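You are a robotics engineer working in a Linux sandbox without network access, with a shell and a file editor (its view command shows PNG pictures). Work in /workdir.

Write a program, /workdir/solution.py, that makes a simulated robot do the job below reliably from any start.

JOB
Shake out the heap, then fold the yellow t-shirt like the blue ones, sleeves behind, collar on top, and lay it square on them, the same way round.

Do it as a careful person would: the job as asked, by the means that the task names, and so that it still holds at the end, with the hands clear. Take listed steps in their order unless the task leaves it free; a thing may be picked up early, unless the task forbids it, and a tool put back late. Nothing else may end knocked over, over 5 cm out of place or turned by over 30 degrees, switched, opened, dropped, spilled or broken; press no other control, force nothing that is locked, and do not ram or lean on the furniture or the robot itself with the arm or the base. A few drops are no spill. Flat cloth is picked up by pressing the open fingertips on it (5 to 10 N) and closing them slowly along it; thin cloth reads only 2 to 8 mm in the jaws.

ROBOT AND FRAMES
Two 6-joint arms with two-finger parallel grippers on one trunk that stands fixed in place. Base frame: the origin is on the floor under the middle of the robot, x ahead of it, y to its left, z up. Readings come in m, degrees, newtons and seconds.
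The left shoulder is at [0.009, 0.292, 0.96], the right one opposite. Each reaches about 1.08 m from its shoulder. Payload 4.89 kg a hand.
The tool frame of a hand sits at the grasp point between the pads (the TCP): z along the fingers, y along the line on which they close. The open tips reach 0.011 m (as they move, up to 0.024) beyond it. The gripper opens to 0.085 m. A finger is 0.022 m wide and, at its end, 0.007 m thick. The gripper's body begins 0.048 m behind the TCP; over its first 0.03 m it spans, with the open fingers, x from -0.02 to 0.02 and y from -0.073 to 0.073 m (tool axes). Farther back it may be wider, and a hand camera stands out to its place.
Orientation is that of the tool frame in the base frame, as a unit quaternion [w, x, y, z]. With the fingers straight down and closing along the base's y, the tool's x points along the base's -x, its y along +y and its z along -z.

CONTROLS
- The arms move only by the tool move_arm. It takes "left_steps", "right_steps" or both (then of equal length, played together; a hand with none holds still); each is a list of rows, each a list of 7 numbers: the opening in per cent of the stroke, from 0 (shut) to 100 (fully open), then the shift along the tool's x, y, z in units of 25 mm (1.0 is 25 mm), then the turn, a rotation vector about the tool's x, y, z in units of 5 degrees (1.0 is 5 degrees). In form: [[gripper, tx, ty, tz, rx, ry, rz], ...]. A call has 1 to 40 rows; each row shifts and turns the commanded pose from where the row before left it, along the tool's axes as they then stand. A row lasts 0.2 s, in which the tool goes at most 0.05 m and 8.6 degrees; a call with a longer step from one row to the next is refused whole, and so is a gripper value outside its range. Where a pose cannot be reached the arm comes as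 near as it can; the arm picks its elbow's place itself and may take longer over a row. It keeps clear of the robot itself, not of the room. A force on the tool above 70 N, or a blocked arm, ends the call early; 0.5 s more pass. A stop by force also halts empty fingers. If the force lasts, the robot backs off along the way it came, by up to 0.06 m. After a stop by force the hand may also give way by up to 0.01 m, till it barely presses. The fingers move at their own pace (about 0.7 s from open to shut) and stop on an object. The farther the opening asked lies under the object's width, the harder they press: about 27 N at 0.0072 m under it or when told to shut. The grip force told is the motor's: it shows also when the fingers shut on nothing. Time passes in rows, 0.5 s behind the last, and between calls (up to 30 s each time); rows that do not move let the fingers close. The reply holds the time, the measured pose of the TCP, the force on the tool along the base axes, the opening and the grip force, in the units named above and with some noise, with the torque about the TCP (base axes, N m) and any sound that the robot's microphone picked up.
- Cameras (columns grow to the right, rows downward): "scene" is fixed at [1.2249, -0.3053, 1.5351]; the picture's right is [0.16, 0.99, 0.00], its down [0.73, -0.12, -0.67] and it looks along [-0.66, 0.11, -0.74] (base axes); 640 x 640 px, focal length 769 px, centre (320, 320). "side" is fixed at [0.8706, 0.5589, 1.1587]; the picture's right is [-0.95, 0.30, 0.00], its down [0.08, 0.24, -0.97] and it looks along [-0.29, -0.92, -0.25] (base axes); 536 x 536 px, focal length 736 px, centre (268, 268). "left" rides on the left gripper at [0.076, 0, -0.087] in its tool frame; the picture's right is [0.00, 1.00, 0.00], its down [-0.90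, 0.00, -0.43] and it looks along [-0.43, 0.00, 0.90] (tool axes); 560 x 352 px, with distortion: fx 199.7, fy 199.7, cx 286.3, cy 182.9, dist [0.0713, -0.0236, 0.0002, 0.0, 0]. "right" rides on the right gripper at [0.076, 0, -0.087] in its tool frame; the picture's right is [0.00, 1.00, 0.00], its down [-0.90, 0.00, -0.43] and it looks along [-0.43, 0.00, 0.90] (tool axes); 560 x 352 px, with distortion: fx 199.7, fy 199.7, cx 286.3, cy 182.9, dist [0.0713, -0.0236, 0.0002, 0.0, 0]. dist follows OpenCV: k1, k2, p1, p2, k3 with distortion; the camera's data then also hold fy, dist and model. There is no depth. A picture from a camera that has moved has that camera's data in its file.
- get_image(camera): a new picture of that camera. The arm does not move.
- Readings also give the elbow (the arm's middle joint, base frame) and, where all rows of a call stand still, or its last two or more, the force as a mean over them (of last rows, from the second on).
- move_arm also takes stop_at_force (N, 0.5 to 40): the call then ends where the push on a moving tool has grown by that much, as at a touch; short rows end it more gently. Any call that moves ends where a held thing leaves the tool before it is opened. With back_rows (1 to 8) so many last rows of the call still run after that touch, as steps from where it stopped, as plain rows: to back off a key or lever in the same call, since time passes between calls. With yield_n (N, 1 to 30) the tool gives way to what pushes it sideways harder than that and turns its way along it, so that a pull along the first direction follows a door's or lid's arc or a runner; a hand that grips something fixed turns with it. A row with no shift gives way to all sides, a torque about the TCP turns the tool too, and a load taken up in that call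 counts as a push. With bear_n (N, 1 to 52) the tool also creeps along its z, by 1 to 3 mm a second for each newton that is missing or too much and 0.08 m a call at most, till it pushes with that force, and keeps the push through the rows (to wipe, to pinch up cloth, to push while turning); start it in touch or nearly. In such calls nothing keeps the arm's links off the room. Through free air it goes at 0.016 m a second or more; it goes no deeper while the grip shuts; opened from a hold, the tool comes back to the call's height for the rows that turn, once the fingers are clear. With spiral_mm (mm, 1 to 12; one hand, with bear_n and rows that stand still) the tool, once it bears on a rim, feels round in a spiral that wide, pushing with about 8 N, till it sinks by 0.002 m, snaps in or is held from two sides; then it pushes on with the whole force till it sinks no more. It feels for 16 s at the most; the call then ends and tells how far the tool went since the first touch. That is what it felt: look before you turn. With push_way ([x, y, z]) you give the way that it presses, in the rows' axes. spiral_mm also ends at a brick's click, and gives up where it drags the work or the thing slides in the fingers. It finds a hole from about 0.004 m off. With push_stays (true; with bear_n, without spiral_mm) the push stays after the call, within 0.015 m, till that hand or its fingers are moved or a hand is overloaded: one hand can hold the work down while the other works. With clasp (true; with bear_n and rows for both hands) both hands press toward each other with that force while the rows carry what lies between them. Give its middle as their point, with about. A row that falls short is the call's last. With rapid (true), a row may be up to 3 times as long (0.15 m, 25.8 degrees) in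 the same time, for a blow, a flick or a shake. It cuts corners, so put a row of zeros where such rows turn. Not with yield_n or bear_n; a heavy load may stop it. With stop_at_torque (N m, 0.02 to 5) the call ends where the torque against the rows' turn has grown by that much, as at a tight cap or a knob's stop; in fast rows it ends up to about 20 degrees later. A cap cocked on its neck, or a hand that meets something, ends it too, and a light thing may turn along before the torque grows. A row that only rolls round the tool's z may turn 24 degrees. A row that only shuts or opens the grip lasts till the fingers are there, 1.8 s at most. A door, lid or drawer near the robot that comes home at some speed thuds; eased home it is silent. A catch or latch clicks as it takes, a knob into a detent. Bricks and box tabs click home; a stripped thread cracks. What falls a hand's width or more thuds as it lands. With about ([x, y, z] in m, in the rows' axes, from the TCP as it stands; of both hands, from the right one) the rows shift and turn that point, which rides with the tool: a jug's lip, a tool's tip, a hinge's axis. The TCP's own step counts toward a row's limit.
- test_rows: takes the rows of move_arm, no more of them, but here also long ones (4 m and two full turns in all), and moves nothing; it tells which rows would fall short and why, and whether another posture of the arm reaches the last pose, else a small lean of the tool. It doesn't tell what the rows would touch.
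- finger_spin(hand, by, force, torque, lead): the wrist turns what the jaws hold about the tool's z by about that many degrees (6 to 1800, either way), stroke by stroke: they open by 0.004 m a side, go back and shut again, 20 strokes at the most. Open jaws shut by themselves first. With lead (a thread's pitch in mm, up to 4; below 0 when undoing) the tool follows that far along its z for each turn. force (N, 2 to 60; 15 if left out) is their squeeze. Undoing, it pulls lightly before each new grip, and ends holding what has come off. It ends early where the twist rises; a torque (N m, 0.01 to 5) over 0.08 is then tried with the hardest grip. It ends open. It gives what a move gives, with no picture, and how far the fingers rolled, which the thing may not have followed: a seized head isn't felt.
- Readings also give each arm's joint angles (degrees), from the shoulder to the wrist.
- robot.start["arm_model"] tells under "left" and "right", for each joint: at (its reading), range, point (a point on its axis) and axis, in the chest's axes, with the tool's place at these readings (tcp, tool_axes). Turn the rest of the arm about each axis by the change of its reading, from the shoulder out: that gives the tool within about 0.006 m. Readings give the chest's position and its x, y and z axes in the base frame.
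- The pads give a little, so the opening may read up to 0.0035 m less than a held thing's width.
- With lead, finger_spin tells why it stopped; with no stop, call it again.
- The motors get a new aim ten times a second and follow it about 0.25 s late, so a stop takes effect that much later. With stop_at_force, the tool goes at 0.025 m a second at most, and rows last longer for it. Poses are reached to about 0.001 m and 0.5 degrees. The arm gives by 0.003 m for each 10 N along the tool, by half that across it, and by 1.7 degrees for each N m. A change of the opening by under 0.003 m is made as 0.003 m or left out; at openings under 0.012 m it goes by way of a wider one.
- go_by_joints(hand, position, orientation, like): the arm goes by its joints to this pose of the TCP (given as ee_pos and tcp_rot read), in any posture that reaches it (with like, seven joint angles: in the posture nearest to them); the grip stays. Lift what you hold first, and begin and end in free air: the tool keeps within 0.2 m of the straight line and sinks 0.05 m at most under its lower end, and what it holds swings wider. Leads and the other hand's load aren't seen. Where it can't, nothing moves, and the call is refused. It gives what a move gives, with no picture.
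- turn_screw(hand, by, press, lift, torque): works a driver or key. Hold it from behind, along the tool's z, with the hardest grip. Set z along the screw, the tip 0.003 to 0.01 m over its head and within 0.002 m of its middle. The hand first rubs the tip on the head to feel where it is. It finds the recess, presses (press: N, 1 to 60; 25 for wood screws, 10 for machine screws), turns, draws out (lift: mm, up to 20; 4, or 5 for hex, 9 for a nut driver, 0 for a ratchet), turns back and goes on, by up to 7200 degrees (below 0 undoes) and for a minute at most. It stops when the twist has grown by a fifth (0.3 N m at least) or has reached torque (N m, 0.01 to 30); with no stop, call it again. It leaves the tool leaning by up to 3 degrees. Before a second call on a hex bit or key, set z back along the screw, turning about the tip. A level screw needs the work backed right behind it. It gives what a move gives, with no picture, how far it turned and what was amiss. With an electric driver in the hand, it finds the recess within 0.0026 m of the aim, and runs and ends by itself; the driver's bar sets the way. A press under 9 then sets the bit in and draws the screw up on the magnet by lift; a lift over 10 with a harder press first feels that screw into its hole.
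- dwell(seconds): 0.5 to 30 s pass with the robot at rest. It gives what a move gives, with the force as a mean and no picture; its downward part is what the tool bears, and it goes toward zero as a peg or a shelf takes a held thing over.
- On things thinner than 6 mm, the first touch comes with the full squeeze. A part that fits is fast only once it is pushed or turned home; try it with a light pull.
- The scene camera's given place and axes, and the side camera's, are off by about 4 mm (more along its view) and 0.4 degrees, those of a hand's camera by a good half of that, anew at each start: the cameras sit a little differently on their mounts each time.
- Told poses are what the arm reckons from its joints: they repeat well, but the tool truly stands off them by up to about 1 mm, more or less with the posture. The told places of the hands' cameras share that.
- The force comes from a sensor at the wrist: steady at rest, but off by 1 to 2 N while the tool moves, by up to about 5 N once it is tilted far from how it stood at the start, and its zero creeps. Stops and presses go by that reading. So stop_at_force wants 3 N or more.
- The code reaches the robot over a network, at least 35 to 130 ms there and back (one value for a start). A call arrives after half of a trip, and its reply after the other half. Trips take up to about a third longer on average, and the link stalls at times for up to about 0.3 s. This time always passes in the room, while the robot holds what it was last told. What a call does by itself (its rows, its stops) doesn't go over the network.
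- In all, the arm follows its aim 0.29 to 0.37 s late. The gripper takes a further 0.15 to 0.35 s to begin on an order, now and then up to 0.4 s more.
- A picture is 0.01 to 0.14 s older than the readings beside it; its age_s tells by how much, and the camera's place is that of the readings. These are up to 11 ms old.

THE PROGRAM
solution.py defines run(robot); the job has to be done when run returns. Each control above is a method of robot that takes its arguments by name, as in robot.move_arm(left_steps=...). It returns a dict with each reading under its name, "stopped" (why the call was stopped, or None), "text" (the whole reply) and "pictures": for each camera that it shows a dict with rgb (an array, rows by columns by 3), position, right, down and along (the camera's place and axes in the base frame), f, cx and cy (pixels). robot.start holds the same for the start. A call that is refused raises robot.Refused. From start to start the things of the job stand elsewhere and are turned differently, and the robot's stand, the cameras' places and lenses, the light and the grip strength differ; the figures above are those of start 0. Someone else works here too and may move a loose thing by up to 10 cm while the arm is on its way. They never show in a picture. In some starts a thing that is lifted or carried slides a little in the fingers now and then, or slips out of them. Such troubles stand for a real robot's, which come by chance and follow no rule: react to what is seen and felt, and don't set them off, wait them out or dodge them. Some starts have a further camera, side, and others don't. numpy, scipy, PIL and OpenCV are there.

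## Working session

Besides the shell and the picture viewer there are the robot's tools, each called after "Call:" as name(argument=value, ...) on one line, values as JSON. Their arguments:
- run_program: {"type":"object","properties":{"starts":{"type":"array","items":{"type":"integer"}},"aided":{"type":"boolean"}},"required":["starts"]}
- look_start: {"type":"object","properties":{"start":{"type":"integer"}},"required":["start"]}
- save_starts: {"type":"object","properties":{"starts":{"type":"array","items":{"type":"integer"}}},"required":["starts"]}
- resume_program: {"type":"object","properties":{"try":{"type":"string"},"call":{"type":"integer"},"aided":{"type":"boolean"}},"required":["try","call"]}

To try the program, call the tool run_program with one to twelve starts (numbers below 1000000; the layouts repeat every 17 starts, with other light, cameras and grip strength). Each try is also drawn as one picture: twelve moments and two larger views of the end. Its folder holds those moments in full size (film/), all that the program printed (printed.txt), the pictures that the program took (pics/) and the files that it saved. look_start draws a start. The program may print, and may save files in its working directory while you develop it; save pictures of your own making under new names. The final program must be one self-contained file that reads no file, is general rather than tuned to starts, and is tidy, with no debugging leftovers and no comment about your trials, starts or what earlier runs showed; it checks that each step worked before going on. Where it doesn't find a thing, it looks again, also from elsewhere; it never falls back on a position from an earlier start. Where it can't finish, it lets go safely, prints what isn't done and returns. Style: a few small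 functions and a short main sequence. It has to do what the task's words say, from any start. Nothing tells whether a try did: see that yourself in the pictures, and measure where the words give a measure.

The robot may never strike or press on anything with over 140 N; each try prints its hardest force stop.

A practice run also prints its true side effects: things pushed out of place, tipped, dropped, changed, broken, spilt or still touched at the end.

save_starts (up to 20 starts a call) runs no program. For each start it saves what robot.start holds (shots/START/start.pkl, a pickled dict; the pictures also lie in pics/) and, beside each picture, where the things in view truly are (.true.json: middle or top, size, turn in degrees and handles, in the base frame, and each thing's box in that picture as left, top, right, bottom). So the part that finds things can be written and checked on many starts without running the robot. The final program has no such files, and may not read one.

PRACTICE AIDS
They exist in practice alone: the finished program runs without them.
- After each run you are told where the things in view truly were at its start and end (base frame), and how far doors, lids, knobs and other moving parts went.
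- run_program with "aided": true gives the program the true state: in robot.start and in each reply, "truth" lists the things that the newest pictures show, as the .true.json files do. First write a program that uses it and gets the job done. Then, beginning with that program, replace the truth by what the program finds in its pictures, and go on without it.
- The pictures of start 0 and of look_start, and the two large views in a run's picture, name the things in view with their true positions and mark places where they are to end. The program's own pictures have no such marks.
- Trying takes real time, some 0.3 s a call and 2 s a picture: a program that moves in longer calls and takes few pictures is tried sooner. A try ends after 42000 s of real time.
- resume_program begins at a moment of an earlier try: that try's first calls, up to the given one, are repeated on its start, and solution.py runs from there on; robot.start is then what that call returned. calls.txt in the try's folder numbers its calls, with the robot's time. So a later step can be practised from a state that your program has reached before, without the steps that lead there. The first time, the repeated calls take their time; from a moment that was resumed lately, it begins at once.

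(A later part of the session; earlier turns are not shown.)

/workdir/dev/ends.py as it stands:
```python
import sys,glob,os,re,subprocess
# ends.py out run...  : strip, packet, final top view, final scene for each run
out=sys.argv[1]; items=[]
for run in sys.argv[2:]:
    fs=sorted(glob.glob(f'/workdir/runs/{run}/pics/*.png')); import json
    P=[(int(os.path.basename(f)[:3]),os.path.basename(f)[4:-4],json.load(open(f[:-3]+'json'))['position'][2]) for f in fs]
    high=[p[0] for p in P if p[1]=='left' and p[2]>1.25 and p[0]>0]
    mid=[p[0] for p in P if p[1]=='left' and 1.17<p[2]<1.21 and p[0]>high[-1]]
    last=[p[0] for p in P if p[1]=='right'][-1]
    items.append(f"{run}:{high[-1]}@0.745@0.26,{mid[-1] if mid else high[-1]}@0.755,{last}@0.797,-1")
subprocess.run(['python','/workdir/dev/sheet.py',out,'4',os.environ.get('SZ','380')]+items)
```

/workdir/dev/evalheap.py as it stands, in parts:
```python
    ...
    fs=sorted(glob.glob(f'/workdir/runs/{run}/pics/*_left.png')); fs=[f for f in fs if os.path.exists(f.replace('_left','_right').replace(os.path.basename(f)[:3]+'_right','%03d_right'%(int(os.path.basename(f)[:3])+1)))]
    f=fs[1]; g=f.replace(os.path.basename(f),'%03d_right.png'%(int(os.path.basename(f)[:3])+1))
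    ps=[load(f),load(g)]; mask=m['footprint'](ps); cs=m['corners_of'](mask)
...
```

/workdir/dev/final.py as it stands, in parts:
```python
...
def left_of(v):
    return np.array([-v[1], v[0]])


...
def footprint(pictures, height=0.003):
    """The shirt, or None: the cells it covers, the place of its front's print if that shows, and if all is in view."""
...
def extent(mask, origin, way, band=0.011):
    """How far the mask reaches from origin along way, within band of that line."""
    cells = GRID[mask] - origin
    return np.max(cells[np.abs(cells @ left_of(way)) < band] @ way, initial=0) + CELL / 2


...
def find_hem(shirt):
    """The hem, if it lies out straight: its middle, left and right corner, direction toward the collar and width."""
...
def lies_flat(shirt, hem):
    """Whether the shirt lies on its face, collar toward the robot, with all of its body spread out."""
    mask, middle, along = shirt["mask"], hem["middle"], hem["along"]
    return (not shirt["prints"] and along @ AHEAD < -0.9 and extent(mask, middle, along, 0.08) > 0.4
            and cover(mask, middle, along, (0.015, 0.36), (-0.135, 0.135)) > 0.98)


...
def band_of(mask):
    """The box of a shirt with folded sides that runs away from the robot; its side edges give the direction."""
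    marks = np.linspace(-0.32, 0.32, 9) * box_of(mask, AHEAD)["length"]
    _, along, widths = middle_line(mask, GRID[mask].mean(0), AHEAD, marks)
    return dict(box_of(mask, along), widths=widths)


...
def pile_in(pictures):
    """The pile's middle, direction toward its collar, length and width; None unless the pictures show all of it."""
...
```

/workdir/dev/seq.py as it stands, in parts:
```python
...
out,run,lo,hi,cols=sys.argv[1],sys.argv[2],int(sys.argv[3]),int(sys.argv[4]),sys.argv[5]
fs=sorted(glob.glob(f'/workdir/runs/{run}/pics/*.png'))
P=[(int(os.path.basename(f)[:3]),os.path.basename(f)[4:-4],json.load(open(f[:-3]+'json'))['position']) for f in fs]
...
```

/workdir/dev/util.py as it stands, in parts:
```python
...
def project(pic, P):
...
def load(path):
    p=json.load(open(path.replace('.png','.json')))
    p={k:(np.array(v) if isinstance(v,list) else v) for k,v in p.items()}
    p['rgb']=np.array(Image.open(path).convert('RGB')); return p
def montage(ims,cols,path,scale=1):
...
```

View /tmp/c.png

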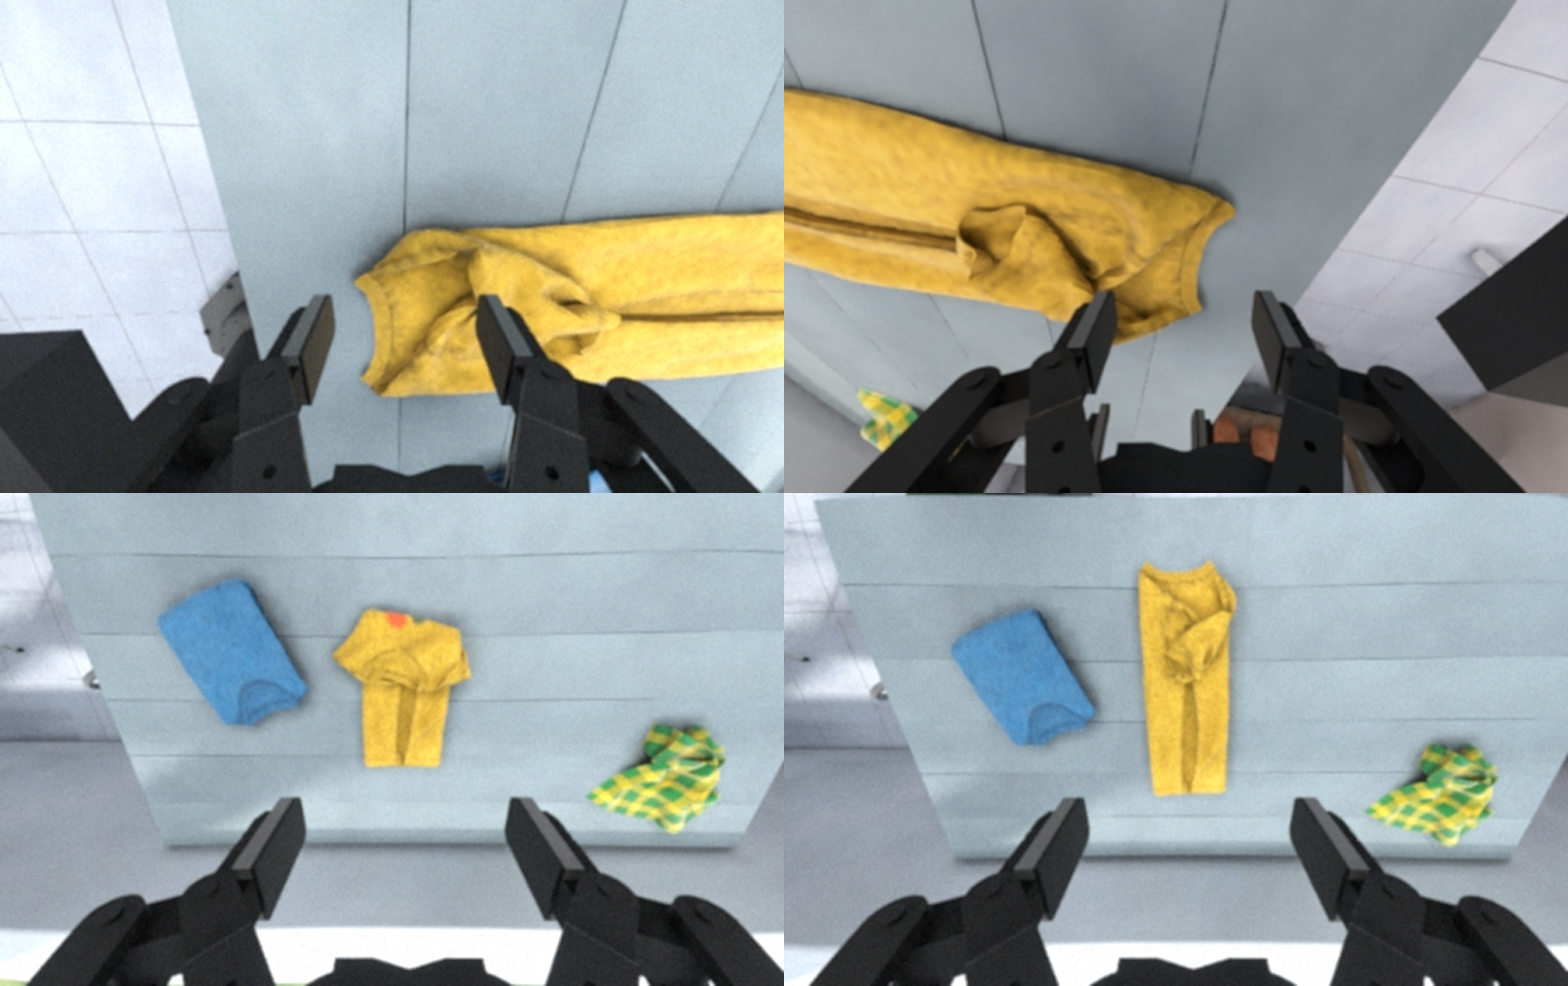

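```bash
cd /workdir/dev; cat > flatstats.py <<'E'
import sys,glob,os,json,importlib.util
import numpy as np
from util import load
spec=importlib.util.spec_from_file_location('S',os.environ.get('SRC','final.py')); S=importlib.util.module_from_spec(spec); spec.loader.exec_module(S)
for run in sorted(sum([glob.glob(f'/workdir/runs/{p}*') for p in sys.argv[1:]],[])):
    fs=sorted(glob.glob(run+'/pics/*.png')); n=0
    for f in fs:
        if not f.endswith('left.png') or os.path.basename(f).startswith('000'): continue
        p=load(f)
        if p['position'][2]<1.25: continue
        p['opening']=0.085
        sh=S.footprint([p])
        if not sh: continue
        hem=S.find_hem(sh)
        if hem and S.lies_flat(sh,hem):
            m,a=hem['middle'],hem['along']
            e=[S.extent(sh['mask'],m+v*S.left_of(a),a,0.008) for v in (-0.13,-0.09,-0.055,0,0.055,0.09,0.13)]
            w=[S.extent(sh['mask'],m+0.3*a,s*S.left_of(a)) for s in (-1,1)]
            print(os.path.basename(run),os.path.basename(f)[:3],'lane %.2f x %.3f'%(m[1],m[0]),np.round(1000*np.array(e)).astype(int),'asym %3d'%(1000*np.abs(np.array(e)-e[::-1]).max()),np.round(1000*np.array(w)).astype(int))
            break
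    else: print(os.path.basename(run),'no flat')
E
python flatstats.py 024 025 026 027 028
```

```text
024_start84727 no flat
025_start109135 050 lane 0.55 x 0.725 [406 422 440 430 438 422 406] asym   2 [213 221]
025_start17495 050 lane 0.43 x 0.778 [409 425 441 433 447 431 415] asym   6 [200 204]
025_start210061 052 lane 0.43 x 0.784 [399 418 431 422 430 414 398] asym   3 [212 191]
025_start275468 051 lane 0.20 x 0.775 [400 417 437 424 437 421 404] asym   3 [203 195]
025_start430613 050 lane 0.42 x 0.787 [398 412 430 422 432 416 400] asym   4 [196 204]
025_start435517 049 lane 0.33 x 0.786 [401 420 440 429 440 421 406] asym   5 [218 208]
025_start549108 051 lane 0.46 x 0.786 [403 418 437 425 438 421 404] asym   2 [203 233]
025_start606692 050 lane 0.32 x 0.779 [410 424 444 432 444 424 408] asym   2 [208 228]
025_start638400 050 lane 0.56 x 0.682 [405 419 423 417 431 427 411] asym   8 [209 227]
025_start651719 052 lane 0.20 x 0.781 [406 422 438 432 440 426 410] asym   4 [215 221]
025_start736547 051 lane 0.51 x 0.787 [404 420 438 429 441 421 405] asym   3 [207 210]
025_start950097 051 lane 0.50 x 0.788 [401 413 429 427 435 421 405] asym   8 [203 215]
026_start131352 no flat
026_start149718 050 lane 0.55 x 0.684 [404 414 422 426 422 429 407] asym  15 [207 247]
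026_start265774 050 lane 0.33 x 0.791 [406 422 440 428 442 426 408] asym   4 [211 211]
026_start372941 051 lane 0.54 x 0.729 [402 417 433 426 435 420 404] asym   3 [202 253]
026_start485613 051 lane 0.45 x 0.786 [401 411 431 426 432 418 400] asym   6 [221 207]
026_start576856 050 lane 0.55 x 0.721 [398 413 435 422 433 416 400] asym   3 [229 223]
026_start587219 050 lane 0.51 x 0.782 [395 409 426 419 430 416 399] asym   6 [227 217]
026_start637067 053 lane 0.43 x 0.786 [403 417 437 427 437 419 403] asym   2 [228 238]
026_start686619 056 lane 0.44 x 0.778 [381 401 418 406 415 399 384] asym   2 [205 190]
026_start709408 051 lane 0.20 x 0.784 [409 424 440 427 442 421 403] asym   6 [216 210]
026_start738052 051 lane 0.41 x 0.786 [407 423 437 427 435 419 403] asym   4 [202 198]
026_start975124 051 lane 0.34 x 0.781 [397 411 427 425 436 420 406] asym   9 [201 239]
027_start122387 050 lane 0.33 x 0.778 [399 414 435 423 436 421 404] asym   7 [196 226]
027_start16807 no flat
027_start206133 050 lane 0.46 x 0.786 [397 411 433 419 433 415 399] asym   4 [204 222]
027_start360981 no flat
027_start445970 052 lane 0.43 x 0.785 [404 420 438 426 440 426 410] asym   5 [209 225]
027_start454137 051 lane 0.56 x 0.711 [402 418 438 424 438 424 408] asym   5 [211 235]
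027_start518709 051 lane 0.51 x 0.789 [402 415 433 424 435 420 404] asym   4 [199 219]
027_start698831 050 lane 0.55 x 0.723 [404 420 436 428 440 420 402] asym   3 [214 232]
027_start731648 no flat
027_start884704 no flat
027_start899551 050 lane 0.33 x 0.781 [406 420 440 430 442 424 408] asym   4 [203 227]
027_start90365 no flat
028_start14125 050 lane 0.20 x 0.783 [406 422 442 428 444 430 410] asym   8 [203 203]
028_start182762 051 lane 0.55 x 0.722 [379 392 400 417 430 415 401] asym  29 [232 238]
028_start200858 050 lane 0.43 x 0.785 [400 416 434 424 436 418 402] asym   2 [215 221]
028_start210867 051 lane 0.56 x 0.724 [405 421 443 431 445 429 411] asym   8 [209 205]
028_start293516 050 lane 0.34 x 0.785 [404 417 430 428 426 423 410] asym   6 [195 214]
028_start32680 051 lane 0.43 x 0.788 [409 423 440 430 442 424 406] asym   3 [223 200]
028_start397324 051 lane 0.20 x 0.780 [395 413 431 421 435 415 399] asym   4 [209 205]
028_start405341 049 lane 0.20 x 0.778 [403 415 425 427 437 423 405] asym  11 [204 232]
028_start416456 050 lane 0.20 x 0.783 [408 426 442 432 444 424 408] asym   2 [204 222]
028_start733139 050 lane 0.41 x 0.781 [406 424 438 430 440 422 406] asym   2 [206 220]
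028_start789043 050 lane 0.52 x 0.779 [408 424 438 432 444 430 412] asym   6 [199 227]
028_start924495 050 lane 0.51 x 0.787 [404 417 435 428 436 425 407] asym   7 [202 210]
```

```bash
cd /workdir/dev; SZ=330 python ends.py /tmp/e1.png 028_start789043 028_start924495 027_start454137 027_start698831 027_start518709
```

```text
(no output)
```

View /tmp/e1.png

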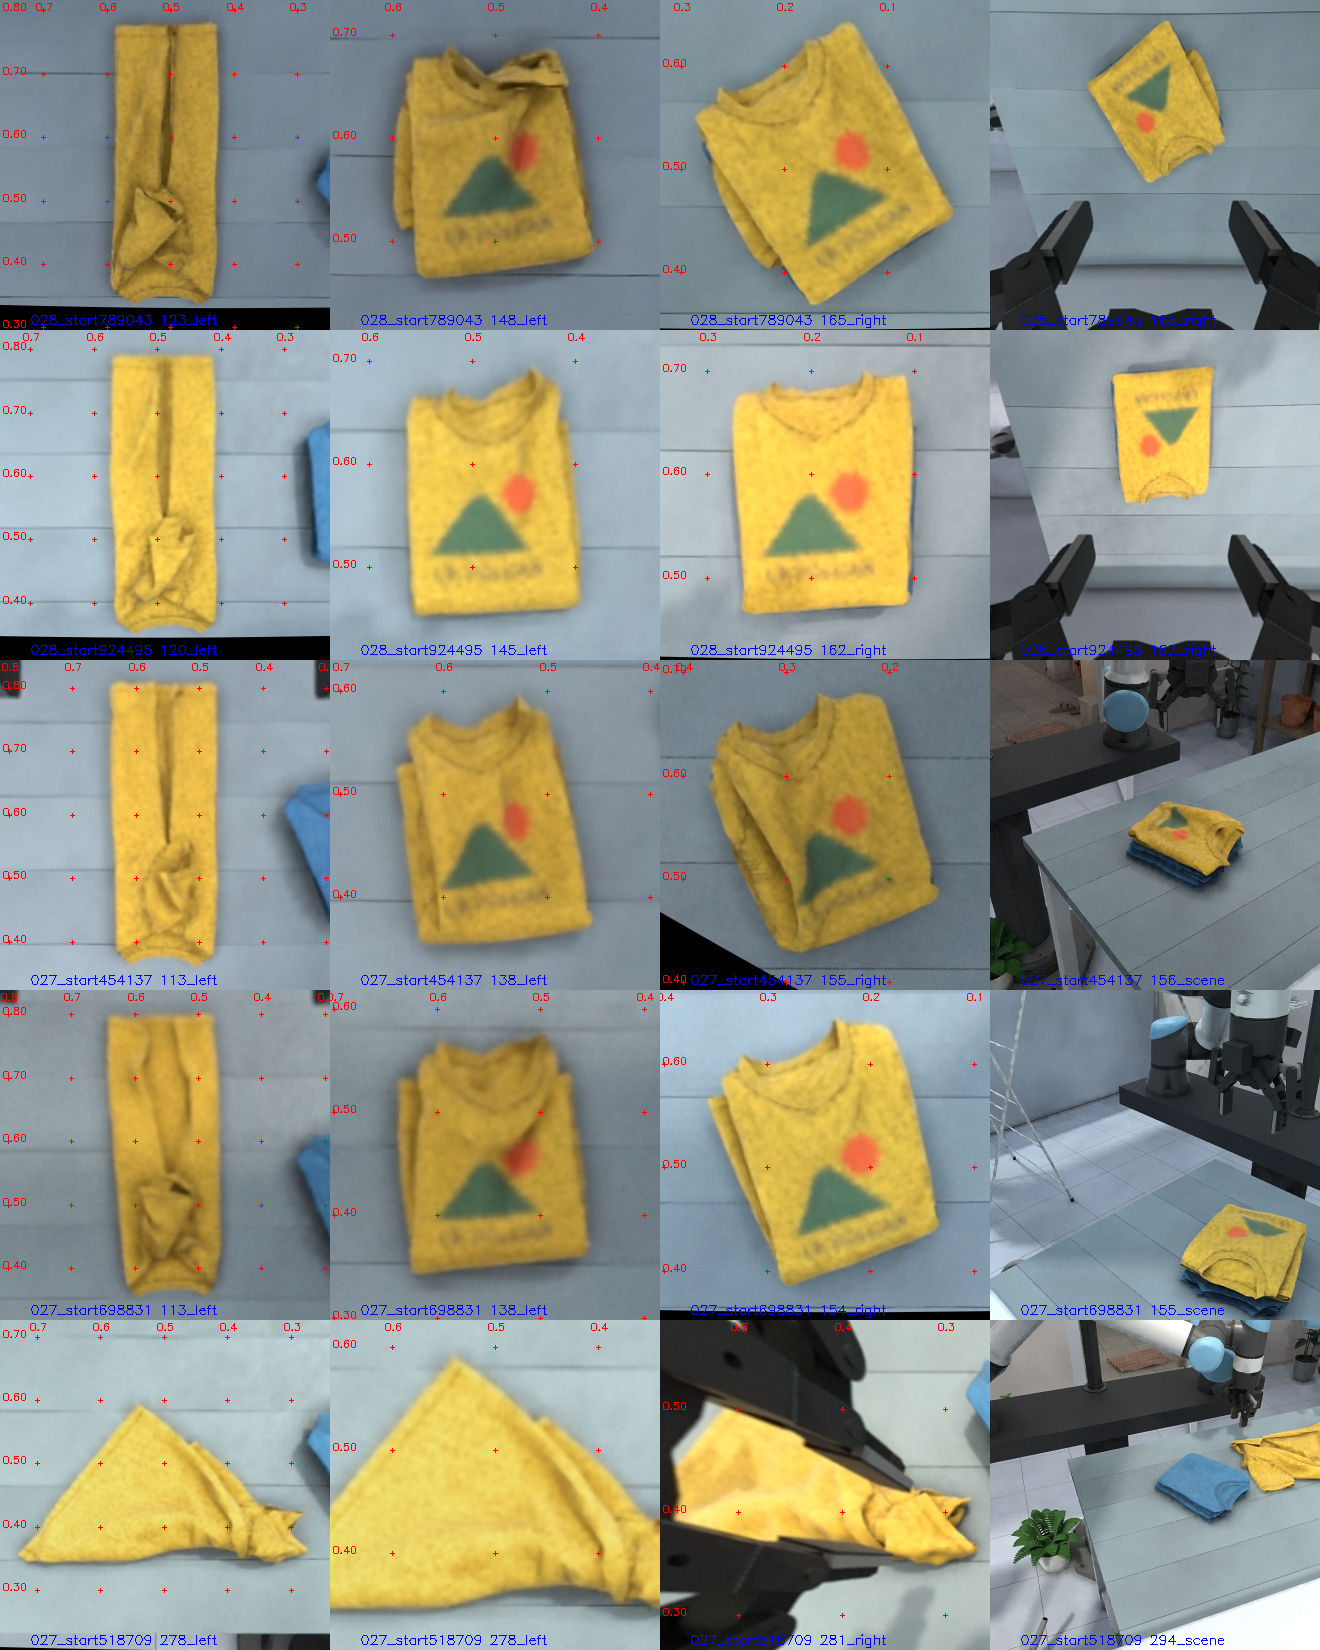

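```bash
cd /workdir/runs; grep -l "left the tool" */printed.txt */log.txt 2>/dev/null | head -30; echo; grep -h "left the tool" */printed.txt */log.txt 2>/dev/null | cut -c1-260 | head -20; cat ../dev/devlog.py ../dev/variants.py ../dev/build.sh ../dev/mkfinal.sh
```

```text
028_start210867/printed.txt
006_start16/log.txt
027_start360981/log.txt
027_start731648/log.txt
027_start90365/log.txt

A step failed: stopped in row 6 (left hand): the held thing left the tool; the commanded pose is now the measured one.
[  514s   26.3]  4r l:[0.6, 0.785, 1.179] y-90 l[0, 0] w0.0 F[0.1, -0.4, 0.4] r:[0.601, 0.33, 1.179] y60 l[30, 36] w2.9 F[-1.7, -3.0, 1.6] stopped in row 3 (left hand): the held thing left the tool; the commanded pose is now the measured one stopped in row 3 (
[ 3458s  108.8]  8r l:[0.598, 0.55, 1.177] y-90 l[0, 0] w0.0 F[0.0, -0.6, 0.0] r:[0.599, 0.299, 1.178] y100 l[18, 18] w3.2 F[0.2, -0.3, -0.9] stopped in row 8 (left hand): the held thing left the tool; the commanded pose is now the measured one stopped in row 
[ 8317s  248.5]  6r l:[0.599, 0.541, 1.179] y-90 l[0, 0] w4.1 F[0.6, -0.2, -0.4] r:[0.6, 0.306, 1.176] y90 l[18, 24] w0.0 F[0.6, -0.6, 0.3] stopped in row 3 (right hand): the held thing left the tool; the commanded pose is now the measured one stopped in row 3
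[ 4255s  129.0]  4r l:[0.6, 0.607, 1.178] y-90 l[0, 0] w0.0 F[0.7, -0.4, -0.3] r:[0.6, 0.242, 1.178] y90 l[12, 18] w3.2 F[0.2, 0.5, -1.5] stopped in row 3 (left hand): the held thing left the tool; the commanded pose is now the measured one stopped in row 3 (l
[ 6966s  238.8]  5r l:[0.601, 0.38, 1.178] y90 l[0, 0] w3.6 F[0.8, 0.3, 0.1] r:[0.6, 0.02, 1.178] y90 l[0, 0] w0.0 F[0.2, -0.1, 0.2] stopped in row 4 (right hand): the held thing left the tool; the commanded pose is now the measured one stopped in row 4 (right

# ---------------------------------------------------------------- DEV
import time as _time, json as _json
V = {}
_T0 = _time.time()
_LOG = []
def log(*a):
    _LOG.append(" ".join(str(x) for x in a))
    if V.get("echo"): print(_LOG[-1])
    else: open("log.txt", "w").write("\n".join(_LOG) + "\n")
def log_move(arms, n, hands):
    r = arms.reply
    extra = [l for l in r["text"].split("\n") if ("short" in l or "sound" in l or "heard" in l or "left the" in l)]
    log(f"[{_time.time()-_T0:5.0f}s {r['clock']:6.1f}] {n:2d}r", *(f"{h[0]}:{np.round(arms.measured(h)['at'],3).tolist()} y{arms.pose[h]['yaw']:.0f} l{np.round(arms.pose[h]['lean']).astype(int).tolist()} w{1000*r[h+'_width']:.1f} F{r[h+'_ft_force']}" for h in hands), r["stopped"] or "", *extra)
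def log_picture(r, cam):
    for t in r.get("truth", []):
        if "yellow" in t["name"]: log("   truth", cam, {k: v for k, v in t.items() if k not in ("name", "box", "corners")}); break
    else: log("   pic", cam)
def setup(robot):
    np.set_printoptions(precision=3, suppress=True)
    th = {}
    for t in robot.start.get("truth", []): th.setdefault(t["name"], t["centre"][:2])
    key = [v for k in ("small yellow t-shirt", "folded blue t-shirt") for v in th.get(k, (0, 0))]
    s = min(SIGN, key=lambda k: np.linalg.norm(np.array(SIGN[k]) - key)) if th else -1
    c = robot.start['clock']
    V.update(VARIANTS.get(s, {}) if c < 1 else RESUME[min(RESUME, key=lambda k: abs(k - c))])
    log("layout", s, V, key, SIGN.get(s))
SIGN = {0: [0.868, -0.247, 0.585, -0.151], 1: [0.815, 0.093, 0.577, 0.184], 2: [0.677, -0.077, 0.432, 0.054], 3: [0.758, -0.036, 0.497, 0.073], 4: [0.762, -0.004, 0.469, -0.022], 5: [0.799, 0.076, 0.503, 0.166], 6: [0.821, 0.125, 0.511, 0.086], 7: [0.693, -0.268, 0.383, -0.181], 8: [0.743, 0.08, 0.526, 0.113], 9: [0.676, -0.035, 0.381, 0.062], 10: [0.816, -0.246, 0.478, -0.235], 11: [0.779, 0.046, 0.499, -0.011], 12: [0.717, 0.096, 0.518, 0.242], 13: [0.762, 0.063, 0.444, -0.026], 14: [0.742, 0.004, 0.469, 0.05], 15: [0.859, -0.206, 0.5, -0.195], 16: [0.824, 0.18, 0.56, 0.264]}
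VARIANTS={}
RESUME={}
cd /workdir/dev; cat core.py vision.py skills.py job.py devlog.py variants.py > ../solution.py
cd /workdir/dev; cat fin/a.py fin/b.py fin/c.py fin/d.py > final.py; cp final.py ../solution.py
```

```bash
cd /workdir/runs; tail -60 027_start454137/log.txt | cut -c1-250
```

```text
[ 3869s  148.3]  1r l:[0.521, 0.555, 1.185] y-0 l[-2, 0] w84.7 F[0.1, -0.6, -0.1] r:[0.45, -0.35, 1.1] y0 l[0, 0] w84.7 F[-0.9, 0.4, -0.2] 
   truth left {'centre': [0.488, 0.558, 0.749], 'top_z': 0.779, 'own_corners': [[0.716, 0.573, 0.756], [0.702, 0.529, 0.76], [0.408, 0.584, 0.76], [0.409, 0.549, 0.772]], 'lies_open': 0.46, 'neck': [0.29, 0.559, 0.742]}
fold in 1 0.022 hem [0.719 0.561] [-1.     0.009] beyond -0.0112
[ 3873s  149.5]  1r l:[0.521, 0.555, 1.185] y-0 l[-2, 0] w84.7 F[0.1, -0.5, -0.3] r:[0.45, -0.35, 1.1] y0 l[0, 0] w84.7 F[-0.7, 0.5, 0.0] 
   truth left {'centre': [0.488, 0.558, 0.749], 'top_z': 0.779, 'own_corners': [[0.716, 0.573, 0.756], [0.702, 0.529, 0.76], [0.408, 0.584, 0.76], [0.409, 0.549, 0.772]], 'lies_open': 0.46, 'neck': [0.29, 0.559, 0.742]}
[ 3880s  152.4]  9r l:[0.666, 0.557, 0.82] y1 l[0, 0] w84.7 F[0.3, -0.1, 0.4] 
[ 3894s  153.7]  3r l:[0.666, 0.557, 0.739] y1 l[0, 0] w84.7 F[0.8, -0.7, -0.1] 
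[ 4000s  156.9] 12r l:[0.76, 0.558, 0.731] y1 l[0, 0] w85.1 F[-1.4, 0.5, 2.7] 
[ 4035s  158.1]  2r l:[0.759, 0.558, 0.809] y1 l[0, 0] w84.7 F[0.8, -0.4, -0.5] 
[ 4046s  160.8] 10r l:[0.519, 0.555, 1.183] y-0 l[-2, 0] w84.7 F[0.7, 0.1, -0.4] r:[0.45, -0.35, 1.1] y0 l[0, 0] w84.7 F[-0.9, 0.3, -0.2] 
   truth left {'centre': [0.578, 0.557, 0.748], 'top_z': 0.779, 'own_corners': [[0.807, 0.571, 0.756], [0.795, 0.531, 0.76], [0.497, 0.583, 0.76], [0.498, 0.548, 0.772]], 'lies_open': 0.47, 'neck': [0.379, 0.558, 0.742]}
band {'middle': array([0.59 , 0.555]), 'along': array([1.   , 0.015]), 'length': np.float64(0.4400451049261888), 'width': np.float64(0.16833831424594048), 'widths': array([0.162, 0.164, 0.164, 0.164, 0.166, 0.168, 0.168, 0.17 , 0.168])}
[ 4062s  166.1] 20r l:[0.382, 0.618, 0.822] y-89 l[6, 0] w45.8 F[0.9, 0.0, 0.5] r:[0.38, 0.489, 0.825] y111 l[0, 16] w45.5 F[-1.2, 0.4, -0.2] 
   truth left {'centre': [0.578, 0.557, 0.748], 'top_z': 0.779, 'own_corners': [[0.807, 0.571, 0.756], [0.795, 0.531, 0.76], [0.497, 0.583, 0.76], [0.498, 0.548, 0.772]], 'lies_open': 0.47, 'neck': [0.379, 0.558, 0.742]}
   changed 3.9999999999999996e-05 seen 0.9890691114245416
   truth right {'centre': [0.578, 0.557, 0.748], 'top_z': 0.779, 'own_corners': [[0.807, 0.571, 0.756], [0.795, 0.531, 0.76], [0.497, 0.583, 0.76], [0.498, 0.548, 0.772]], 'lies_open': 0.47, 'neck': [0.379, 0.558, 0.742]}
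   changed 0.0 seen 1.0
[ 4087s  168.2]  4r l:[0.383, 0.618, 0.744] y-89 l[6, 0] w45.8 F[0.8, -0.5, 0.5] r:[0.383, 0.49, 0.746] y111 l[0, 16] w45.5 F[-1.7, 0.5, 0.4] 
[ 4189s  170.8]  6r l:[0.405, 0.619, 0.744] y-89 l[6, 0] w3.5 F[1.3, 0.5, 6.9] r:[0.402, 0.499, 0.745] y111 l[0, 16] w3.5 F[-4.6, -0.3, 7.1] 
top limit 0.5349999999999998 excess 0.28476210804977087 pull 0.06398348920132851
[ 4317s  173.9]  9r l:[0.34, 0.617, 0.951] y-89 l[-2, -4] w3.2 F[0.1, -0.1, -0.9] r:[0.339, 0.497, 0.951] y111 l[-2, 20] w3.2 F[-2.3, 1.3, 0.2] 
[ 4535s  177.2]  8r l:[0.369, 0.618, 0.935] y-89 l[0, -6] w3.2 F[0.8, -0.9, 0.4] r:[0.369, 0.498, 0.935] y111 l[6, 18] w3.2 F[-2.7, 0.3, -0.7] 
[ 4595s  178.2]  1r l:[0.355, 0.611, 0.948] y-89 l[0, -6] w3.2 F[0.9, -1.0, 0.1] r:[0.354, 0.491, 0.947] y111 l[0, 18] w3.2 F[-2.8, 0.4, 0.7] 
   truth left {'centre': [0.39, 0.558, 0.809], 'top_z': 0.963, 'own_corners': [[0.53, 0.575, 0.756], [0.522, 0.534, 0.759], [0.382, 0.593, 0.846], [0.413, 0.536, 0.831]], 'lies_open': 0.24, 'neck': [0.349, 0.555, 0.959]}
   truth right {'centre': [0.39, 0.558, 0.809], 'top_z': 0.963, 'own_corners': [[0.53, 0.575, 0.756], [0.522, 0.534, 0.759], [0.382, 0.593, 0.846], [0.411, 0.532, 0.83]], 'lies_open': 0.24, 'neck': [0.349, 0.555, 0.959]}
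hem seen from [0.355 0.552] middle [0.536 0.563] askew 0.002 lead 0.0081
[ 4755s  180.3]  4r l:[0.44, 0.621, 0.884] y-89 l[0, -6] w3.2 F[0.4, -1.1, 0.3] r:[0.432, 0.5, 0.883] y111 l[12, 18] w3.2 F[-2.5, 0.5, -0.6] 
   truth left {'centre': [0.422, 0.562, 0.779], 'top_z': 0.898, 'own_corners': [[0.53, 0.575, 0.756], [0.522, 0.535, 0.759], [0.436, 0.6, 0.78], [0.473, 0.558, 0.758]], 'lies_open': 0.23, 'neck': [0.431, 0.565, 0.893]}
   truth right {'centre': [0.422, 0.562, 0.779], 'top_z': 0.898, 'own_corners': [[0.53, 0.575, 0.756], [0.522, 0.535, 0.759], [0.436, 0.6, 0.78], [0.473, 0.558, 0.758]], 'lies_open': 0.23, 'neck': [0.431, 0.565, 0.893]}
hem seen from [0.436 0.561] middle [0.534 0.563] askew 0.006 lead 0.0
[ 4899s  182.2]  3r l:[0.499, 0.622, 0.839] y-89 l[0, 0] w3.2 F[1.0, -0.2, -0.4] r:[0.49, 0.503, 0.838] y111 l[12, 24] w3.2 F[-3.6, 1.0, 0.0] 
   truth left {'centre': [0.438, 0.563, 0.767], 'top_z': 0.853, 'own_corners': [[0.53, 0.575, 0.757], [0.522, 0.535, 0.759], [0.446, 0.605, 0.763], [0.473, 0.565, 0.75]], 'lies_open': 0.22, 'neck': [0.49, 0.567, 0.849]}
   truth right {'centre': [0.438, 0.563, 0.767], 'top_z': 0.853, 'own_corners': [[0.53, 0.575, 0.757], [0.522, 0.535, 0.759], [0.446, 0.605, 0.763], [0.473, 0.565, 0.75]], 'lies_open': 0.22, 'neck': [0.49, 0.567, 0.849]}
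hem seen from [0.494 0.563] middle [0.531 0.563] askew 0.008 lead 0.0001
[ 5082s  184.2]  4r l:[0.527, 0.622, 0.758] y-89 l[0, 0] w3.2 F[0.1, -1.0, 1.1] r:[0.519, 0.504, 0.758] y111 l[18, 24] w3.2 F[-3.5, 0.7, 1.9] 
[ 5259s  186.4]  7r l:[0.558, 0.623, 0.818] y-89 l[0, 0] w22.4 F[0.2, -0.1, -0.4] r:[0.55, 0.504, 0.816] y111 l[18, 30] w22.4 F[-3.4, 1.9, -0.2] 
[ 5338s  191.0] 19r l:[0.45, 0.8, 1.1] y0 l[0, 0] w85.1 F[0.3, -1.0, -0.8] r:[0.595, 0.233, 1.041] y-30 l[-3, 4] w85.1 F[-1.0, 0.5, -0.3] 
   truth right {'centre': [0.461, 0.559, 0.756], 'top_z': 0.798, 'own_corners': [[0.541, 0.575, 0.752], [0.538, 0.545, 0.753], [0.459, 0.602, 0.76], [0.486, 0.563, 0.75]], 'lies_open': 0.25, 'neck': [0.573, 0.571, 0.742]}
pile [0.554 0.265] [0.93  0.367] 0.21458273720741272 0.18079429459571839
[ 5350s  195.1] 14r l:[0.488, 0.561, 1.076] y0 l[-2, 0] w85.1 F[-0.2, -0.1, 0.5] r:[0.451, -0.35, 1.099] y0 l[0, 0] w85.1 F[-0.6, 0.9, 0.2] 
   truth left {'centre': [0.461, 0.559, 0.756], 'top_z': 0.798, 'own_corners': [[0.541, 0.575, 0.752], [0.538, 0.545, 0.753], [0.459, 0.602, 0.76], [0.486, 0.563, 0.75]], 'lies_open': 0.25, 'neck': [0.573, 0.571, 0.742]}
packet {'middle': array([0.47 , 0.556]), 'along': array([0.99 , 0.143]), 'length': np.float64(0.22635067381089102), 'width': np.float64(0.16819886605304463), 'widths': array([0.176, 0.172, 0.174, 0.172, 0.17 , 0.17 , 0.168, 0.168, 0.158])} [array([0.
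[ 5367s  200.9] 19r l:[0.365, 0.608, 0.825] y-92 l[6, 0] w44.1 F[0.8, -0.9, -0.4] r:[0.382, 0.484, 0.828] y108 l[1, 16] w43.7 F[-2.2, 0.4, -0.2] 
   truth left {'centre': [0.461, 0.559, 0.756], 'top_z': 0.798, 'own_corners': [[0.541, 0.575, 0.752], [0.538, 0.545, 0.753], [0.459, 0.602, 0.76], [0.486, 0.563, 0.75]], 'lies_open': 0.25, 'neck': [0.573, 0.571, 0.742]}
   changed 2.8e-05 seen 0.9823008849557522
   truth right {'centre': [0.461, 0.559, 0.756], 'top_z': 0.798, 'own_corners': [[0.541, 0.575, 0.752], [0.538, 0.545, 0.753], [0.459, 0.602, 0.76], [0.486, 0.563, 0.75]], 'lies_open': 0.25, 'neck': [0.573, 0.571, 0.742]}
   changed 0.0 seen 1.0
[ 5471s  203.8]  4r l:[0.366, 0.609, 0.747] y-92 l[6, 0] w44.1 F[0.0, 0.0, 1.6] r:[0.382, 0.484, 0.748] y108 l[1, 16] w43.7 F[-2.2, 0.6, 1.2] 
[ 5642s  206.5]  6r l:[0.385, 0.608, 0.748] y-92 l[6, 0] w5.6 F[-1.6, -0.6, 6.0] r:[0.4, 0.492, 0.749] y108 l[1, 16] w7.7 F[-4.6, 1.3, 6.7] 
[ 5816s  208.9]  8r l:[0.484, 0.622, 1.027] y-92 l[0, 0] w5.3 F[0.8, -0.6, -0.7] r:[0.5, 0.505, 1.026] y108 l[12, 36] w7.3 F[-4.3, 1.6, -0.7] 
[ 5969s  211.9]  7r l:[0.681, 0.384, 1.017] y-78 l[0, 0] w5.3 F[0.9, -0.4, -0.7] r:[0.725, 0.276, 1.015] y122 l[12, 18] w7.3 F[-2.4, 1.0, -0.3] 
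   truth left {'centre': [0.708, 0.329, 0.93], 'top_z': 1.037, 'own_corners': [[0.678, 0.344, 0.835], [0.72, 0.292, 0.84], [0.705, 0.359, 0.891], [0.686, 0.349, 0.858]], 'lies_open': 0.1, 'neck': [0.732, 0.333, 0.827]}
   truth right {'centre': [0.708, 0.329, 0.93], 'top_z': 1.037, 'own_corners': [[0.678, 0.344, 0.835], [0.722, 0.292, 0.84], [0.705, 0.359, 0.891], [0.686, 0.35, 0.858]], 'lies_open': 0.1, 'neck': [0.733, 0.333, 0.827]}
pile now (array([ 0.007, -0.009]), np.float64(-1.5606765747070312), 0.20566954803466797, 0.19232453000545502)
[ 6162s  215.6]  8r l:[0.563, 0.336, 0.915] y-78 l[0, 0] w5.3 F[0.6, -0.6, -0.1] r:[0.606, 0.226, 0.916] y122 l[-2, 4] w6.6 F[-1.2, 0.6, 0.4] 
[ 6306s  217.9]  7r l:[0.461, 0.296, 0.798] y-78 l[0, 0] w5.3 F[1.2, -0.2, 1.2] r:[0.504, 0.185, 0.799] y122 l[-6, 0] w6.6 F[-0.7, 0.5, 0.5] 
[ 6391s  220.1]  7r l:[0.433, 0.285, 0.858] y-78 l[0, 0] w30.1 F[0.9, -0.2, -0.7] r:[0.476, 0.174, 0.86] y122 l[-6, 0] w30.1 F[-0.7, -0.1, 0.2] 
[ 6403s  224.9] 20r l:[0.453, 0.8, 1.1] y0 l[0, 0] w85.1 F[-0.3, -0.7, -0.4] r:[0.587, 0.232, 1.044] y-30 l[-2, 3] w85.1 F[-0.7, 0.5, -0.2] 
   truth right {'centre': [0.553, 0.266, 0.797], 'top_z': 0.835, 'own_corners': [[0.616, 0.318, 0.804], [0.65, 0.259, 0.786], [0.583, 0.308, 0.809], [0.597, 0.313, 0.801]], 'lies_open': 0.27, 'neck': [0.649, 0.305, 0.784]}
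   truth scene {'centre': [0.553, 0.266, 0.797], 'top_z': 0.835, 'own_corners': [[0.616, 0.318, 0.804], [0.65, 0.259, 0.786], [0.583, 0.308, 0.809], [0.597, 0.313, 0.801]], 'lies_open': 0.27, 'neck': [0.649, 0.305, 0.784]}
```

```bash
cd /workdir/dev; cat > shoulders.py <<'E'
import sys,glob,os,json,importlib.util,cv2
import numpy as np
from util import *
spec=importlib.util.spec_from_file_location('S','final.py'); S=importlib.util.module_from_spec(spec); spec.loader.exec_module(S)
out=sys.argv[1]; ims=[]; size=int(os.environ.get('SZ',260))
def crop(p,z,c,way,R):
    a=np.linspace(R,-R,size); U,V=np.meshgrid(a,a,indexing='ij')
    P=c+U[...,None]*way+V[...,None]*S.left_of(way)
    u,v=project(p,np.dstack([P,np.full(U.shape,z)]))
    im=cv2.remap(p['rgb'],u.astype(np.float32),v.astype(np.float32),cv2.INTER_CUBIC).astype(float)
    im=np.clip(im*235/np.percentile(im[...,0],98),0,255).astype(np.uint8)
    for k in np.arange(-0.12,0.121,0.02):
        i=int((R-k)/(2*R)*size); cv2.line(im,(i,0),(i,4),(255,0,0),1); cv2.line(im,(0,i),(4,i),(255,0,0),1)
    return im
for run in sys.argv[2:]:
    fs=sorted(glob.glob(f'/workdir/runs/{run}/pics/*.png')); strip=None
    for f in fs:
        if f.endswith('left.png') and not os.path.basename(f).startswith('000'):
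            p=load(f); p['opening']=0.085
            if p['position'][2]>1.25:
                sh=S.footprint([p])
                if sh and not sh['prints']:
                    b=S.band_of(sh['mask'])
                    if b['length']>0.39 and b['width']<0.22: strip=(p,b)
    if not strip: continue
    p,b=strip
    im=crop(p,0.747,b['middle']-(b['length']/2-0.1)*b['along'],b['along'],0.125)
    cv2.putText(im,run.replace('start','')+' %.2f'%b['middle'][1],(8,size-6),0,0.45,(0,0,255),1); ims.append(im)
    p=load([f for f in fs if f.endswith('right.png')][-1]); p['opening']=0.085
    sh=S.footprint([p],0.058)
    piles=[S.pile_in([dict(load(f),opening=0.085)]) for f in fs if f.endswith('right.png') and abs(load(f)['position'][2]-1.159)<0.01]
    piles=[q for q in piles if q]
    if sh and piles:
        q=piles[-1]; im=crop(p,0.797,q['middle'],q['along'],0.15)
        h=np.array([q['width'],q['length']])/2/0.3*size
        cv2.rectangle(im,tuple(map(int,size/2-h)),tuple(map(int,size/2+h)),(0,0,200),1)
    else: im=np.zeros((size,size,3),np.uint8)
    ims.append(im)
montage(ims,int(os.environ.get('N',6)),out)
E
python shoulders.py /tmp/s1.png $(ls ../runs | grep ^028); python shoulders.py /tmp/s2.png $(ls ../runs | grep -E '^02[67]')
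```

```text
(no output)
```

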